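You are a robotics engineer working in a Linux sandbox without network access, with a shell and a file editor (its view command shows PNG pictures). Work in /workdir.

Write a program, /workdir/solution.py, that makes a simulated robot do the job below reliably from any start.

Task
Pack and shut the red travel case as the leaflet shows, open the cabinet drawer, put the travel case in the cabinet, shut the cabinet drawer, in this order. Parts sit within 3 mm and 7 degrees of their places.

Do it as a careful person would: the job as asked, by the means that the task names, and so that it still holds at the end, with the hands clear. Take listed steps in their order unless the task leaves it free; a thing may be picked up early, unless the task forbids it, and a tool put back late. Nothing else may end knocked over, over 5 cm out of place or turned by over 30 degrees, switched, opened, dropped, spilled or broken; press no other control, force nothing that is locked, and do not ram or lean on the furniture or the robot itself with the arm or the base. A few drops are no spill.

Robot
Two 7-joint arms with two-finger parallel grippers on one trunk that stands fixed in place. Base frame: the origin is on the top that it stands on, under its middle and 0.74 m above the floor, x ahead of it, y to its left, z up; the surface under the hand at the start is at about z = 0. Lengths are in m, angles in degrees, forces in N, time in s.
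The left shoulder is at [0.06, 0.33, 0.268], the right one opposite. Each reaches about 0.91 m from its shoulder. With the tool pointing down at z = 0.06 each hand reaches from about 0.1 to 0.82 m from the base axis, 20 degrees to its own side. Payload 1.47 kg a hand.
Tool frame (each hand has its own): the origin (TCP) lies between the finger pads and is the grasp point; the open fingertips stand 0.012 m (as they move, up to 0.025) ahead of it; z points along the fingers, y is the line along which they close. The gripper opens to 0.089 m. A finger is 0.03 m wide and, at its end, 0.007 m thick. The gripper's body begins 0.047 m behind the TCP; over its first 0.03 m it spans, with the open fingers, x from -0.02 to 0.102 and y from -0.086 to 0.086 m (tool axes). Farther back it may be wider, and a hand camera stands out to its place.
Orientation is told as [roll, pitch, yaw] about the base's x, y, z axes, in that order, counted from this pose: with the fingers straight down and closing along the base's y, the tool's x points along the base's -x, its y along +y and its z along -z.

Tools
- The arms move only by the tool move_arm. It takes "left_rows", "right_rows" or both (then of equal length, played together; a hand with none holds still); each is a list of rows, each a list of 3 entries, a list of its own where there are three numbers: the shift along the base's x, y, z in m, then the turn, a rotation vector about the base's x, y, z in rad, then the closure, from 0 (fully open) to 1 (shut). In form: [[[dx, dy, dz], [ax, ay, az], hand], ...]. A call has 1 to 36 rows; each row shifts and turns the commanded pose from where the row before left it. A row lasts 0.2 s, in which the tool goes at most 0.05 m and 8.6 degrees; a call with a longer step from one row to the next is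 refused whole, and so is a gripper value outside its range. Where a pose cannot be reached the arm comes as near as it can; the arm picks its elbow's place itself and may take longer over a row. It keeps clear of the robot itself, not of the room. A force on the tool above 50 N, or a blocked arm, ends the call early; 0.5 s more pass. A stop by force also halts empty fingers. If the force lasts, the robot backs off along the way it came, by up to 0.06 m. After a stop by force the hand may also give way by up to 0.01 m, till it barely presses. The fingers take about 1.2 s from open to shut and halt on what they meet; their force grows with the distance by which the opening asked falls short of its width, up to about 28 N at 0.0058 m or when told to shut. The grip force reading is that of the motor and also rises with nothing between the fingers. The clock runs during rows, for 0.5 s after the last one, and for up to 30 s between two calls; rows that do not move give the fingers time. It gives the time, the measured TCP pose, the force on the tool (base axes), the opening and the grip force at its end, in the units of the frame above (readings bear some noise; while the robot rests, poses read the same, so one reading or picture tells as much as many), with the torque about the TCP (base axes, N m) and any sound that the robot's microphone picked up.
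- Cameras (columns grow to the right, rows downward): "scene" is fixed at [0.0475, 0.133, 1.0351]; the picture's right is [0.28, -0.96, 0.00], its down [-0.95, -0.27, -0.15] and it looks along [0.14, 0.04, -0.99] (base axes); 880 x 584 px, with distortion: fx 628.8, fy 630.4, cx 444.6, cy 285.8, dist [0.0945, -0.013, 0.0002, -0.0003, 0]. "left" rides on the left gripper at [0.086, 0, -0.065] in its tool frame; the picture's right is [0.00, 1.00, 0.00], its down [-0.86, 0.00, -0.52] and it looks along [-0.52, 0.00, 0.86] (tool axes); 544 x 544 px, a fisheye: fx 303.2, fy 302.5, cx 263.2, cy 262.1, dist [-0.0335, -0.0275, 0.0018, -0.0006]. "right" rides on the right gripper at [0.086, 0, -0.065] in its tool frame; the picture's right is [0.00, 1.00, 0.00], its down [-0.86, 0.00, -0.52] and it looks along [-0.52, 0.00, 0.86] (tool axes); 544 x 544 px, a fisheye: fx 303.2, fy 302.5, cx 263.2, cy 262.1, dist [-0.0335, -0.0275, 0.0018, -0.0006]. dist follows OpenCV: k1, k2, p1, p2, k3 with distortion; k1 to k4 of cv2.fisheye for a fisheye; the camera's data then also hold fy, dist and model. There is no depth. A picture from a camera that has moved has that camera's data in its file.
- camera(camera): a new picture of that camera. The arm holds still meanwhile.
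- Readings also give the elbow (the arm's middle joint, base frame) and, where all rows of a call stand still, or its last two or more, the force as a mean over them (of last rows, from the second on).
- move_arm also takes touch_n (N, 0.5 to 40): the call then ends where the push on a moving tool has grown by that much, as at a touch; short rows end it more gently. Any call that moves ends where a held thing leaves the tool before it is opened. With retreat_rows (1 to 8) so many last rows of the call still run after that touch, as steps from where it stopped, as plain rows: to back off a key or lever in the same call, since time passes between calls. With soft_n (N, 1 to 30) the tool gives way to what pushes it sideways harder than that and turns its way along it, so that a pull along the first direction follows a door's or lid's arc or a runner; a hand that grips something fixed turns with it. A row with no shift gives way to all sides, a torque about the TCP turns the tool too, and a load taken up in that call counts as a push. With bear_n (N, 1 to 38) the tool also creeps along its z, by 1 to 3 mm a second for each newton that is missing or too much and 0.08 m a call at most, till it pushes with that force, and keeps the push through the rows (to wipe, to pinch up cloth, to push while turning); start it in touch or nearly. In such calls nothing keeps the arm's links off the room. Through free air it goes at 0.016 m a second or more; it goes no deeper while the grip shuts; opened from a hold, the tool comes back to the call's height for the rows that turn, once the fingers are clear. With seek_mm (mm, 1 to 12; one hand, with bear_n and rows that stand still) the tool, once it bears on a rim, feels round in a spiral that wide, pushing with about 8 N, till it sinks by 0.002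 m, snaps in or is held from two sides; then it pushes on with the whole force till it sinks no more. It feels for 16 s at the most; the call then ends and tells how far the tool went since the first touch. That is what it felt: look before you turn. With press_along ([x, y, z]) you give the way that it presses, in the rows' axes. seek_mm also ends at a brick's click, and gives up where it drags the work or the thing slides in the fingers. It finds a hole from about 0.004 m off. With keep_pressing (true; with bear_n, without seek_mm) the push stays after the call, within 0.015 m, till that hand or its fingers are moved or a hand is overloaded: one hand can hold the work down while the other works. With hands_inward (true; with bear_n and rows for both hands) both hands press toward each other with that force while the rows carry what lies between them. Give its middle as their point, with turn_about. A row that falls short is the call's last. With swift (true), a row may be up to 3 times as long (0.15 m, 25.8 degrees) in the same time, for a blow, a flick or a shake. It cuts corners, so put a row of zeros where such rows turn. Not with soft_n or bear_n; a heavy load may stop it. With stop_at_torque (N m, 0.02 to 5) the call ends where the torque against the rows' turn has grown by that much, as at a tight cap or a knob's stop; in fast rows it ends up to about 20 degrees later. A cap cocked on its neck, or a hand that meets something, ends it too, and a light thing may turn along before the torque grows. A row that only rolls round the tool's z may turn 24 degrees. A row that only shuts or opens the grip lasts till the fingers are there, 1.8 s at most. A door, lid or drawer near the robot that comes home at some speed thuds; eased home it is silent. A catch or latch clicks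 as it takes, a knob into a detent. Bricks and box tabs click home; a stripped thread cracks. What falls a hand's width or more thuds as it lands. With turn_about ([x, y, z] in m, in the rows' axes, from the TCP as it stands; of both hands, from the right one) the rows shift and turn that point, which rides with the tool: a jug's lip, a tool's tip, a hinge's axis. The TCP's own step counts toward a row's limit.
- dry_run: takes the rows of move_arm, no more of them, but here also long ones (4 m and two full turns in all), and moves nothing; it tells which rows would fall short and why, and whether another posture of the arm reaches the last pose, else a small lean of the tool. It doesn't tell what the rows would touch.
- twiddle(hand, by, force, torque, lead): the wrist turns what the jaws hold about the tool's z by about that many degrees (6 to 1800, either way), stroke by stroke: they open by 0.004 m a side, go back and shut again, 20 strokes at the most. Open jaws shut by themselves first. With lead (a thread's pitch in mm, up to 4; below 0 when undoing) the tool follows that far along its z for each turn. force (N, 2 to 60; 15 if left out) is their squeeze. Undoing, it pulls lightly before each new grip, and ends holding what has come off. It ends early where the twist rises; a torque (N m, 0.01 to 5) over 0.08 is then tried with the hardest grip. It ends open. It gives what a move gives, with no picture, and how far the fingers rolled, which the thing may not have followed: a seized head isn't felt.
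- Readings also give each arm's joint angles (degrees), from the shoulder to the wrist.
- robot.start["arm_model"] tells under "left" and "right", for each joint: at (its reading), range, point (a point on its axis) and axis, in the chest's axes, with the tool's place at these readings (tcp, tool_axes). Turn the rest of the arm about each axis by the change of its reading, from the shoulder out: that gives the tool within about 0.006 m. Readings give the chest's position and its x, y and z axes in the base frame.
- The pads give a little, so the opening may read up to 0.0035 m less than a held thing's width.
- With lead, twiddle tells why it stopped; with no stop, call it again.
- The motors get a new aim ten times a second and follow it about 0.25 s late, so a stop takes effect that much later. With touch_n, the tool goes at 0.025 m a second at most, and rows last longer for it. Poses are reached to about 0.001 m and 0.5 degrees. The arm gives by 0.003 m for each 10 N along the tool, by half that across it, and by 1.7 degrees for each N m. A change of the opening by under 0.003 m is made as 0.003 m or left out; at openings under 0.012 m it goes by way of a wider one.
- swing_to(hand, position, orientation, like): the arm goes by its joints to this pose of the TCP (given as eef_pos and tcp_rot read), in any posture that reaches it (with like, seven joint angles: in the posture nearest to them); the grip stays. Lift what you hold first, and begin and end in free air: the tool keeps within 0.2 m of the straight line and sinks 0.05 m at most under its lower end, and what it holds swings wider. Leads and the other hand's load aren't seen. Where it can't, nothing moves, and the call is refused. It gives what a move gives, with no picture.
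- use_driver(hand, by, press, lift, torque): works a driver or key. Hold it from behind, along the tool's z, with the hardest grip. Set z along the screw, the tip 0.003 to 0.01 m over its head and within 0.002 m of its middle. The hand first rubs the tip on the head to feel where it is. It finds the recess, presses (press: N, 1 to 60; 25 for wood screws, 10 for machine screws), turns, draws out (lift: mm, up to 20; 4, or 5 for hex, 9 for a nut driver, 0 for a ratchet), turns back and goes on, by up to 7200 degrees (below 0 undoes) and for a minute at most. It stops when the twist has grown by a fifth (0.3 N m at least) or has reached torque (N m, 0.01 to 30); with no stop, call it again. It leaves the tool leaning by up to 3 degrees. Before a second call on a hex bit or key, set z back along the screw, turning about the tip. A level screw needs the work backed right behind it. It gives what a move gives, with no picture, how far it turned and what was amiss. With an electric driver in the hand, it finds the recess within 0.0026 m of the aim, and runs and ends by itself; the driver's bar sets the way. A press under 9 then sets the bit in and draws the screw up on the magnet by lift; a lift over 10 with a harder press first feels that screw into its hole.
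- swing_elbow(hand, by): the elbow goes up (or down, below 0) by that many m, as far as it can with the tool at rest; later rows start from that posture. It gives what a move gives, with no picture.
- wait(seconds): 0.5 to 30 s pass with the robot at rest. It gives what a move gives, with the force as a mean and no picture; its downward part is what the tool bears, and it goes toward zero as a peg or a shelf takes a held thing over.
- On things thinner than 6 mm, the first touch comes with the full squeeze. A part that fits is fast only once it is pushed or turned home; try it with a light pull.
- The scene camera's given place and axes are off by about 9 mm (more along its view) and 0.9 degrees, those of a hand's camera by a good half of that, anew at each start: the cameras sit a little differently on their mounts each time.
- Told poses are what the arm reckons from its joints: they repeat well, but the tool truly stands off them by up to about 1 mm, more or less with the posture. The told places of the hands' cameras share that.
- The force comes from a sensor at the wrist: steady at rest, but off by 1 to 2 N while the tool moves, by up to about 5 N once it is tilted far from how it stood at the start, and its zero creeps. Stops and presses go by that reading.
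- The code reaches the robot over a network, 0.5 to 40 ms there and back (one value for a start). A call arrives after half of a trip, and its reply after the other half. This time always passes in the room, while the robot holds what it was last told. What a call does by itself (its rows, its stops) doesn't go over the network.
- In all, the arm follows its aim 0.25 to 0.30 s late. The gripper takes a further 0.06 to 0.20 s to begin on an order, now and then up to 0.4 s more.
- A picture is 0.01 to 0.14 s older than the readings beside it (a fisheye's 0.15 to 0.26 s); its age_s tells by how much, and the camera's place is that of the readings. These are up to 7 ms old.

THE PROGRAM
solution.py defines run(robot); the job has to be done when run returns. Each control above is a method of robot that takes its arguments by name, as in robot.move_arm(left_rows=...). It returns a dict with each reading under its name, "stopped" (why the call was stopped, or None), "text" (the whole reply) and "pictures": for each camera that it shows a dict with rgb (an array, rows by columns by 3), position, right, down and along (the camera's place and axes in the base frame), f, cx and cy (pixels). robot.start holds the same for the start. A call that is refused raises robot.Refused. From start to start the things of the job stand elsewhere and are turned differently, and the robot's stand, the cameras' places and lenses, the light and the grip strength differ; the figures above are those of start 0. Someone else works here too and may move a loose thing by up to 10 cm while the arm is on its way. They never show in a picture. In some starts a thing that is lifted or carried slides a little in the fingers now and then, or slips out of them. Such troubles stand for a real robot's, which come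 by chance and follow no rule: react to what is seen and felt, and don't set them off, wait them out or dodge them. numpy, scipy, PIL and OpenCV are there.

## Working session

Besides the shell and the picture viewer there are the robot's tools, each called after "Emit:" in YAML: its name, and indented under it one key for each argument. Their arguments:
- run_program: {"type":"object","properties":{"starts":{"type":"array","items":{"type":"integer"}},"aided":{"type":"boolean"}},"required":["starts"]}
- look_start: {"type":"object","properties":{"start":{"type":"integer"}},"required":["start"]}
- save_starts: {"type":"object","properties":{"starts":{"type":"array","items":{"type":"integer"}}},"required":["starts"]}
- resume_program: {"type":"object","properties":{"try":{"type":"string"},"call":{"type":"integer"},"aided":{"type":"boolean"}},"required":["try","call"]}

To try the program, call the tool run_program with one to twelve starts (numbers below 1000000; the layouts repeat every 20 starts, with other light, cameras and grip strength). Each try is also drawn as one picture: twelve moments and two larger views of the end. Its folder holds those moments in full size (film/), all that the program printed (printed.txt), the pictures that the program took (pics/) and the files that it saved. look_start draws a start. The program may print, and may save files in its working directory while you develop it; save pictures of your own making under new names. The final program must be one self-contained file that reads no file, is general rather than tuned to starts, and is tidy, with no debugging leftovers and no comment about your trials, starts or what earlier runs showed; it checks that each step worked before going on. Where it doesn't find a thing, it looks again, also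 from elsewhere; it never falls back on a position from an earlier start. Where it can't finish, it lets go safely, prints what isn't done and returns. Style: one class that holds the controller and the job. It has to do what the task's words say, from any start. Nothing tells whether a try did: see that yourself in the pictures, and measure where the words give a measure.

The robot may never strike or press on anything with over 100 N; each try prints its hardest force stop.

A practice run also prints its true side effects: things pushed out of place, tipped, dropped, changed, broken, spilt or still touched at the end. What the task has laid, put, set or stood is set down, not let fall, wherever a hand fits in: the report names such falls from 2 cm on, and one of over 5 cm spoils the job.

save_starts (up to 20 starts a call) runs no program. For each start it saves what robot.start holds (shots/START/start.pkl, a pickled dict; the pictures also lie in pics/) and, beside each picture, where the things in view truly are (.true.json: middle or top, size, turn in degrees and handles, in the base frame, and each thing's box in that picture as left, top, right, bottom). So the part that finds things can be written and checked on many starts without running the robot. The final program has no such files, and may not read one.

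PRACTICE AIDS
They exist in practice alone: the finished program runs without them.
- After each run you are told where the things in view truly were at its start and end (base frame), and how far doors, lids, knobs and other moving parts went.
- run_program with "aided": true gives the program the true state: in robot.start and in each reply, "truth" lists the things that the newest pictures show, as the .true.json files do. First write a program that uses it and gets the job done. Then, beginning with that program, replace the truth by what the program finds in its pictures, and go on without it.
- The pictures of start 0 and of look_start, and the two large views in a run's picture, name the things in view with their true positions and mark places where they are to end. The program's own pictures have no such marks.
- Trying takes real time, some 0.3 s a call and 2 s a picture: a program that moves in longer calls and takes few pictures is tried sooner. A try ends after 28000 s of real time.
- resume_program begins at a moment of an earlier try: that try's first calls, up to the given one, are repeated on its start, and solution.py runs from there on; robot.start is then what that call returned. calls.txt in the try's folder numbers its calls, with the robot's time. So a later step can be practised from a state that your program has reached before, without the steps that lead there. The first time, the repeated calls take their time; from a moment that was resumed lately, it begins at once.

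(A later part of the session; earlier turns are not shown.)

```bash
cd /workdir && wc -l dev/a_head.py dev/b_geo.py dev/c_vis.py dev/d_plan.py dev/e_job.py
```

```text
  127 dev/a_head.py
  192 dev/b_geo.py
  250 dev/c_vis.py
  160 dev/d_plan.py
 1064 dev/e_job.py
 1793 total
```

```bash
cd /workdir && cat dev/a_head.py dev/d_plan.py
```

```text
"""Pack the manicure set, shut its travel case and put the case away in the cabinet drawer.

Lengths are in mm and angles in degrees. A place is (x, y, yaw) on the table. A pose is
(x, y, z, yaw, pitch, roll) of a TCP: with all angles zero the fingers point down and the hand's
camera is on the side of the robot; a positive pitch raises the camera.
"""
from collections import namedtuple
from contextlib import contextmanager, suppress
from functools import partial
from itertools import product

import cv2
import numpy as np
from scipy.ndimage import gaussian_filter1d, map_coordinates
from scipy.optimize import least_squares
from scipy.spatial.transform import Rotation

Setback = RuntimeError

# ---------------------------------------------------------------------------------- the robot

SHOULDER = {'left': np.array([60., 330, 268]), 'right': np.array([60., -330, 268])}
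OTHER = {'left': 'right', 'right': 'left'}
SIDE = {'left': 1, 'right': -1}
PARK = {'left': np.array([245., 680, 210, -118, 0, 0]), 'right': np.array([210., -610, 300, 118, 0, 0])}
LOOKOUTS = [('right', 300, -170), ('left', 300, 250), ('right', 330, -400), ('left', 330, 470),
            ('right', 240, -60), ('left', 240, 100)]
COLUMNS = [(60, 330, 62), (60, -330, 62), (10, 0, 55)]  # x, y, radius
HAND_BALLS = np.array([[0, 0, 8, 17], [0, 42, -66, 30], [0, -42, -66, 30], [50, 0, -62, 24], [86, 0, -65, 21],
                       [0, 0, -120, 42], [0, 0, -180, 46], [0, 0, -247, 50]], float)  # x, y, z, radius
CAMERA = np.array([86., 0, -65])
SIGHT = np.array([-.309, 0, .951])  # the line of sight through the picture's free part
FULL_GAP = 88.8
FINGER = 7.  # thickness at the tip
PINCH = 20.5  # how far ahead of the TCP a tool is taken over from the other hand

# --------------------------------------------------------------------------------- the things

# The case's frame lies on the middle of its hinge, with y toward the lid. As the leaflet shows,
# each tool ends centred under the loop of its lane with its tip toward -x, the lid's tools first.
LOOP_X, LOOP_MOUTH = -22., -16.5
LID_FLOOR, BASE_FLOOR, RIM, HINGE, SHUT_HEIGHT = 6.7, 5., 13.4, 13.7, 27.5
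HALF = 29.  # from the hinge to the middle of the shut case
RAIL_TOP = 18.
DRAWER_TRAVEL, DRAWER_FLOOR = 135., 23.5
BODY_PITCHES = (0, 12, 25)  # of a grip across the shut case

# lane: y in the case; berth: y on the rest; profile: (x, half width) from the tip to the rear;
# grip and heel: x and height at which the fingertips hold and push the tool; feed: depth in the
# loop, first and last pitch and skew with which it is laid, so that the fingers clear the walls.
Tool = namedtuple('Tool', 'name lane floor berth length width height profile grip heel feed')
TOOLS = [
    Tool('cuticle pusher', 45.3, LID_FLOOR, -48, 80, 6, 4,
         [(-39.5, 1.2), (-34.5, 2.7), (-22.5, 1.2), (-16.5, 3), (24.5, 3), (27.5, 1.2), (34.5, 2), (40.5, .3)],
         (30, -.8), (24, 1.3), (19, -7, -2, -4.5)),
    Tool('ear pick', 28.8, LID_FLOOR, 48, 74, 5, 4,
         [(-37, .8), (-32, 2), (-29, .9), (-15, .9), (-9, 2.5), (36, 2.5), (37, 1.5)],
         (37.5, -1.8), (37, .5), (21, -7, -2.5, 0)),
    Tool('nail file', 12.3, LID_FLOOR, -16, 80, 9, 4,
         [(-40, .3), (-32, 3), (-25, 4), (-10, 4.4), (35, 4.6), (40, 2)],
         (41, -1), (39.5, .5), (20, -7.5, -2.5, 5)),
    Tool('fingernail clipper', -12.3, BASE_FLOOR, -80, 52, 10, 7,
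         [(-26, 1.5), (-20, 3.2), (-10, 4.6), (0, 5), (26, 5)],
         (30, 2.7), (26, .8), (5, -10, -10, 0)),
    Tool('toenail clipper', -45.3, BASE_FLOOR, 16, 62, 12, 7,
         [(-31, 2), (-23, 4), (-12, 5.5), (0, 6), (31, 6)],
         (35, 2.7), (31, .8), (5, -8, -8, 0)),
    Tool('tweezers', -28.8, BASE_FLOOR, 80, 78, 8, 5,
         [(-38, 1.8), (-29, 3.3), (-19, 4.1), (16, 4.1), (40, 1.3)],
         (22, -.6), (39, .5), (14, -6, -2, 0)),
]

# Boxes for keeping clear of things: half length along x, lowest y, highest y, top.
SOLIDS = {'case': [(70, -57, 57, 15)], 'shut case': [(70, -29, 29, 28)], 'rest': [(40, -100, 100, 25)],
          'cabinet': [(129, -94, 94, 92)], 'drawer': [(108, -89, 60, 63), (121, -89, -72, 77), (11, -118, -89, 55)]}


def rectangle(x0, x1, y0, y1):
    return np.array([[x0, y0], [x1, y0], [x1, y1], [x0, y1]], float)


def outline(corners, low, high, facing=1):
    """Stations (x, y, normal x, normal y, low z, high z) on the sides of a polygon."""
    stations = []
    for a, b in zip(corners, np.roll(corners, -1, 0)):
        length = np.linalg.norm(b - a)
        x, y = (b - a) / length
        stations += [[*(a + s * np.array([x, y])), facing * y, -facing * x, low, high]
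                     for s in np.linspace(9, length - 9, 20 if length > 100 else 12)]
    return np.array(stations)


def leaflet_strip(up, columns, half, weight):
    """A level strip of the leaflet's leaning face, that far up from its lower edge."""
    y = .47 * up - 96.5
    return Layer('pink', .88 * up, [rectangle(x - half, x + half, y - 5, y + 5) for x in columns], weight, 0)


# How things look from above: the cell of the finest search and layers of colour. A layer with a
# rim also asks that its colour ends at its polygons.
Layer = namedtuple('Layer', 'colour height polygons weight rim')
HALVES = [rectangle(-67.4, 67.4, 3.15, 54.2), rectangle(-67.4, 67.4, -54.2, -3.15)]
CABINET_TOP = rectangle(-126, 126, -91.5, 91.5)
PATTERNS = {
    'case': (1, [Layer('red', 11, HALVES, 1, 10), Layer('black', 10, [rectangle(-27, -17, -52, 52)], .3, 0)]),
    'shut case': (1, [Layer('red', 22, [rectangle(-69, 69, -27.5, 27.5)], 1, 10)]),
    'rest': (1, [Layer('brown', 6, [rectangle(-40, 40, -100, 100)], 1, 10),
                 Layer('blue', 22, [rectangle(-36, 36, 77, 83)], .3, 0)]),
    **dict.fromkeys(('cabinet', 'shut cabinet'), (2, [Layer('orange', 92, [CABINET_TOP], 1, 25)])),
    'drawer': (.5, [Layer('warm', 73, [rectangle(-110, 110, 0, 6)], 1, 0),
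                    Layer('warm', 73, [rectangle(-110, 110, -6, 0)], -1, 0)]),
    'knob': (.5, [Layer('golden', 44, [rectangle(-11, 11, -6, 6)], 1, 4)]),
    'leaflet': (2, [leaflet_strip(up, (-133, 0, 133), 45, .25) for up in (48, 95, 172, 205)]
                + [leaflet_strip(up, (0,), 200, -.3) for up in (8, 137)]
                + [leaflet_strip(up, (-200, -67, 67, 200), 8, -.3) for up in (72, 190)]),
}
PATTERNS.update({tool.name: (.4, [Layer('blue' if tool.name == 'tweezers' else 'light', .7 * tool.height, [
    np.array(tool.profile + [(x, -y) for x, y in tool.profile[::-1]], float)], 1, 2)]) for tool in TOOLS})

SPREADS = {'cabinet': 80, 'leaflet': 60}  # how far these may be turned from facing the robot

# Sharp edges for exact fits: the colour that ends at them, and their stations. A drawer that is
# nearly shut would pass for the cabinet's front edge, so the back edge serves then.
EDGES = {'case': ('green', np.vstack([outline(half, 11.7, RIM, -1) for half in HALVES])),
         'cabinet': ('orange', np.array([s for s in outline(CABINET_TOP, 86, 92) if s[1] < 30])),
         'shut cabinet': ('orange', np.array([s for s in outline(CABINET_TOP + [0, -1], 86, 92) if s[1] > -90]))}


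# ----------------------------------------------------------------- where the hands have to go

def sighting(point, span, yaw, pitch):
    """Poses from which the camera sees a point at that distance."""
    return by(at([*point[:2], 0], 0, 0, point[2], yaw, pitch), CAMERA + span * SIGHT)


def hinge_grip(case, x, flip):
    return at(case, x, 0, 34, flip)


def rest_grip(rest, end, flip):
    """Across the ends of the rails."""
    return at(rest, 0, 103 * end, 32, 90 + flip)


def withdrawal(pose, way):
    """From a grip back along the fingers, then up."""
    back = by(pose, [0, 0, way])
    return [back, raised(back, 35)]


def stray_grips(tool, lie, boxes):
    """Grips across a tool that lies anywhere, as (pose, x on the tool, gap, how far above the tool's
    underside the fingertips have to stay for what lies beside it)."""
    for x, gap, lean in product(np.linspace(-.3, .4, 8) * tool.length, tool.width + np.array([14, 7]), (0, 15, -15)):
        along, across = grid(np.linspace(-16, 16, 17), np.linspace(-1, 1, 17) * (gap / 2 + FINGER + 1))
        slope, under = -np.tan(np.radians(lean)), lie[3] + x * lie[4]
        z = max((ground(at(lie, x + along, across), boxes) - along * slope).max(), under - 3)
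        above = z - under - 8 * abs(lie[4] - slope)
        for flip, pitch in ((0, lean), (180, -lean)):
            yield by(at(lie, x, 0, z, flip, pitch), [0, 0, fingertip(gap)]), x, gap, above


def spindle(hold, point):
    """For the other hand to take a held tool end on at a point of the holding hand's frame: a pose
    in front of the tool, the grip, and the grip after a quarter turn about the tool's length."""
    end_on = by(hold, np.negative(point)) - [0, 0, 0, 0, 90, 0]
    turn = Rotation.from_euler('ZYX', end_on[3:], degrees=True) * Rotation.from_euler('z', -90, degrees=True)
    poses = end_on, end_on, np.r_[end_on[:3], turn.as_euler('ZYX', degrees=True)]
    return np.array([by(pose, [0, 0, fingertip(0) + way]) for pose, way in zip(poses, (70, 0, 0))])


def holder(case, x, z):
    """With the fingertips over the case's front end, leaning away from it."""
    return by(at(case, x, 0, z, 0, -25), [0, 0, fingertip(58)])


def lid_grip(case, lifted, side):
    """With a corner of the fingertips on the lid's end wall, when the lid is lifted by that angle."""
    cos, sin = np.cos(np.radians(lifted)), np.sin(np.radians(lifted))
    pitch = side * (46 + 8 * side - lifted)
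    return by(at(case, 68.7, 36 * cos + 5.2 * sin, HINGE + 36 * sin - 5.2 * cos, 90 * side, pitch),
              [-15 * side, 0, 25.2])


def lid_arcs(case, step):
    """For either way round of the hand: a nearly upright pose over the lid, a leaning one, the grips
    that raise the lid, and two poses that leave it."""
    arcs = [[lid_grip(case, lifted, side) for lifted in range(0, 103, step)] for side in (1, -1)]
    return np.array([[raised(grips[0], 80) * [1, 1, 1, 1, .3, 1], raised(grips[0], 40), *grips,
                      *withdrawal(grips[-1], 18)] for grips in arcs])


def astride(case, ajar, flip):
    """The pose and gap with a finger on either side of the edge of a lid that is ajar by that angle."""
    cos, sin = np.cos(np.radians(ajar)), np.sin(np.radians(ajar))
    gap = (10 * cos + HINGE) / sin + 4
    return at(case, 35, gap / 2 - 57 * cos - 1, HINGE + 57 * sin - 10 + fingertip(gap), flip), gap


def body_grip(shut, base, flip, pitch):
    """Across the shut case, down over the walls of its lower half."""
    return by(at(shut, 0, 0, base + 8.5, flip, pitch), [0, 0, fingertip(56)])


def drawer_grips():
    """Grips in the drawer's frame, as (pose, gap before, width, least opening of the drawer)."""
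    knob = [(by(at([0, 0, 0], 0, -118, 44, 90 * side, -side * lean, roll), [0, 0, 12]), 45, 22, 0)
            for side, lean, roll in product((1, -1), (10, 25), (0, 20, -20, 35, -35))]
    panel = [(by(at([0, 0, 0], x, -83.5, 64, flip, pitch), [0, 0, 25]), 30, 12, 50)
             for x, flip, pitch in product((0, 70, -70), (0, 180), (0, 25))]
    return knob + panel


def packing_room(case, things):
    """The least margin of both hands' work at the open case."""
    work = [('left', holder(case, -72, 13)), ('right', at(case, 41, 0, 75))]
    work += [('right', at(case, x, y, 32, yaw)) for y in (-40, 40) for x, yaw in ((45, 0), (55, -90), (12, -90))]
    folded = np.linalg.norm(posture(*work[0])[0], axis=-1) - 165
    return np.min([room(hand, pose, things) for hand, pose in work] + [folded]
                  + [clearance(footprint('case', case), things).min(-1)], 0)


def arc_room(hand, arcs, things):
    """The margin along a lid's arcs, in which the wrist must not get in front of the other arm."""
    wrists = posture(hand, arcs)[0] + SHOULDER[hand]
    return np.minimum(room(hand, arcs, things), (wrists[..., 0] + SIDE[hand] * wrists[..., 1]) / 2).min(1)


def lid_room(hand, case, things):
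    """The margin of a hand that raises and lowers the lid."""
    lowering = [room(hand, astride(case, 30, flip)[0], things) for flip in (0, 180)]
    return np.minimum(arc_room(hand, lid_arcs(case, 17), things).max(0), np.max(lowering, 0))


def drawer_strokes(cabinet, out, goal, things):
    """Ways to slide the drawer toward a goal as (hand, poses, gap, width, how far out at the end),
    first those that get farthest and have most room."""
    stops, strokes = np.linspace(out, goal, 12), []
    for hand, (grip, gap, width, least) in product(SIDE, drawer_grips()):
        poses = at(shifted(cabinet, 0, -stops), *grip)
        margins = np.minimum(room(hand, poses, things), room(hand, withdrawal(poses, 45)[1], things))
        margins = np.minimum.accumulate(np.minimum(margins, np.where(stops < least, -1, 30)))
        most = (margins > 0).sum()
        for count in range(most, 1, -3):
            worth = count + margins[count - 1] / 20 - abs(grip[5]) / 100
            strokes.append((-worth, (hand, poses[:count], gap, width, stops[count - 1])))
    return [stroke for _, stroke in sorted(strokes, key=lambda entry: entry[0])]


def drawer_room(cabinet):
    """From the feet of the robot's columns to the drawer, at each mm of its way out."""
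    drawers = shifted(cabinet[..., None, :], 0, -1 - np.arange(DRAWER_TRAVEL))
    return np.min([distance(np.array([x, y, 0]), 'drawer', drawers) - radius - 16 for x, y, radius in COLUMNS], 0)


def drawer_limit(cabinet):
    return np.cumprod(drawer_room(cabinet) > 0).sum()


def nudged(cabinet, aside, back):
    """Where the cabinet gets to when its knob is pushed so far."""
    return shifted(cabinet, .58 * aside, back, .27 * aside)


def berth_in_drawer(cabinet, out):
    """The place for the shut case at which a hand fits between the drawer's front and the cabinet."""
    return shifted(cabinet, 0, -163 + (DRAWER_TRAVEL - out) / 2)


def body_room(hand, shut, base, things):
    """The margin of the best grip across the shut case."""
    return np.max([room(hand, body_grip(shut, base, flip, pitch), things)
                   for flip, pitch in product((0, 180), BODY_PITCHES)], 0)


def picking_room(rest, things):
    return np.min([room('right', at(rest, 35, y, z), things) for y in (-80, 0, 80) for z in (43, 90)], 0)


def sweep(start, goal):
    """Places along a straight slide, in the last but one axis."""
    return start + np.linspace(0, 1, 7)[:, None] * (goal - start)[..., None, :]


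def spots(yaws):
    return grid(range(150, 451, 20), range(-260, 261, 20), yaws).T
```

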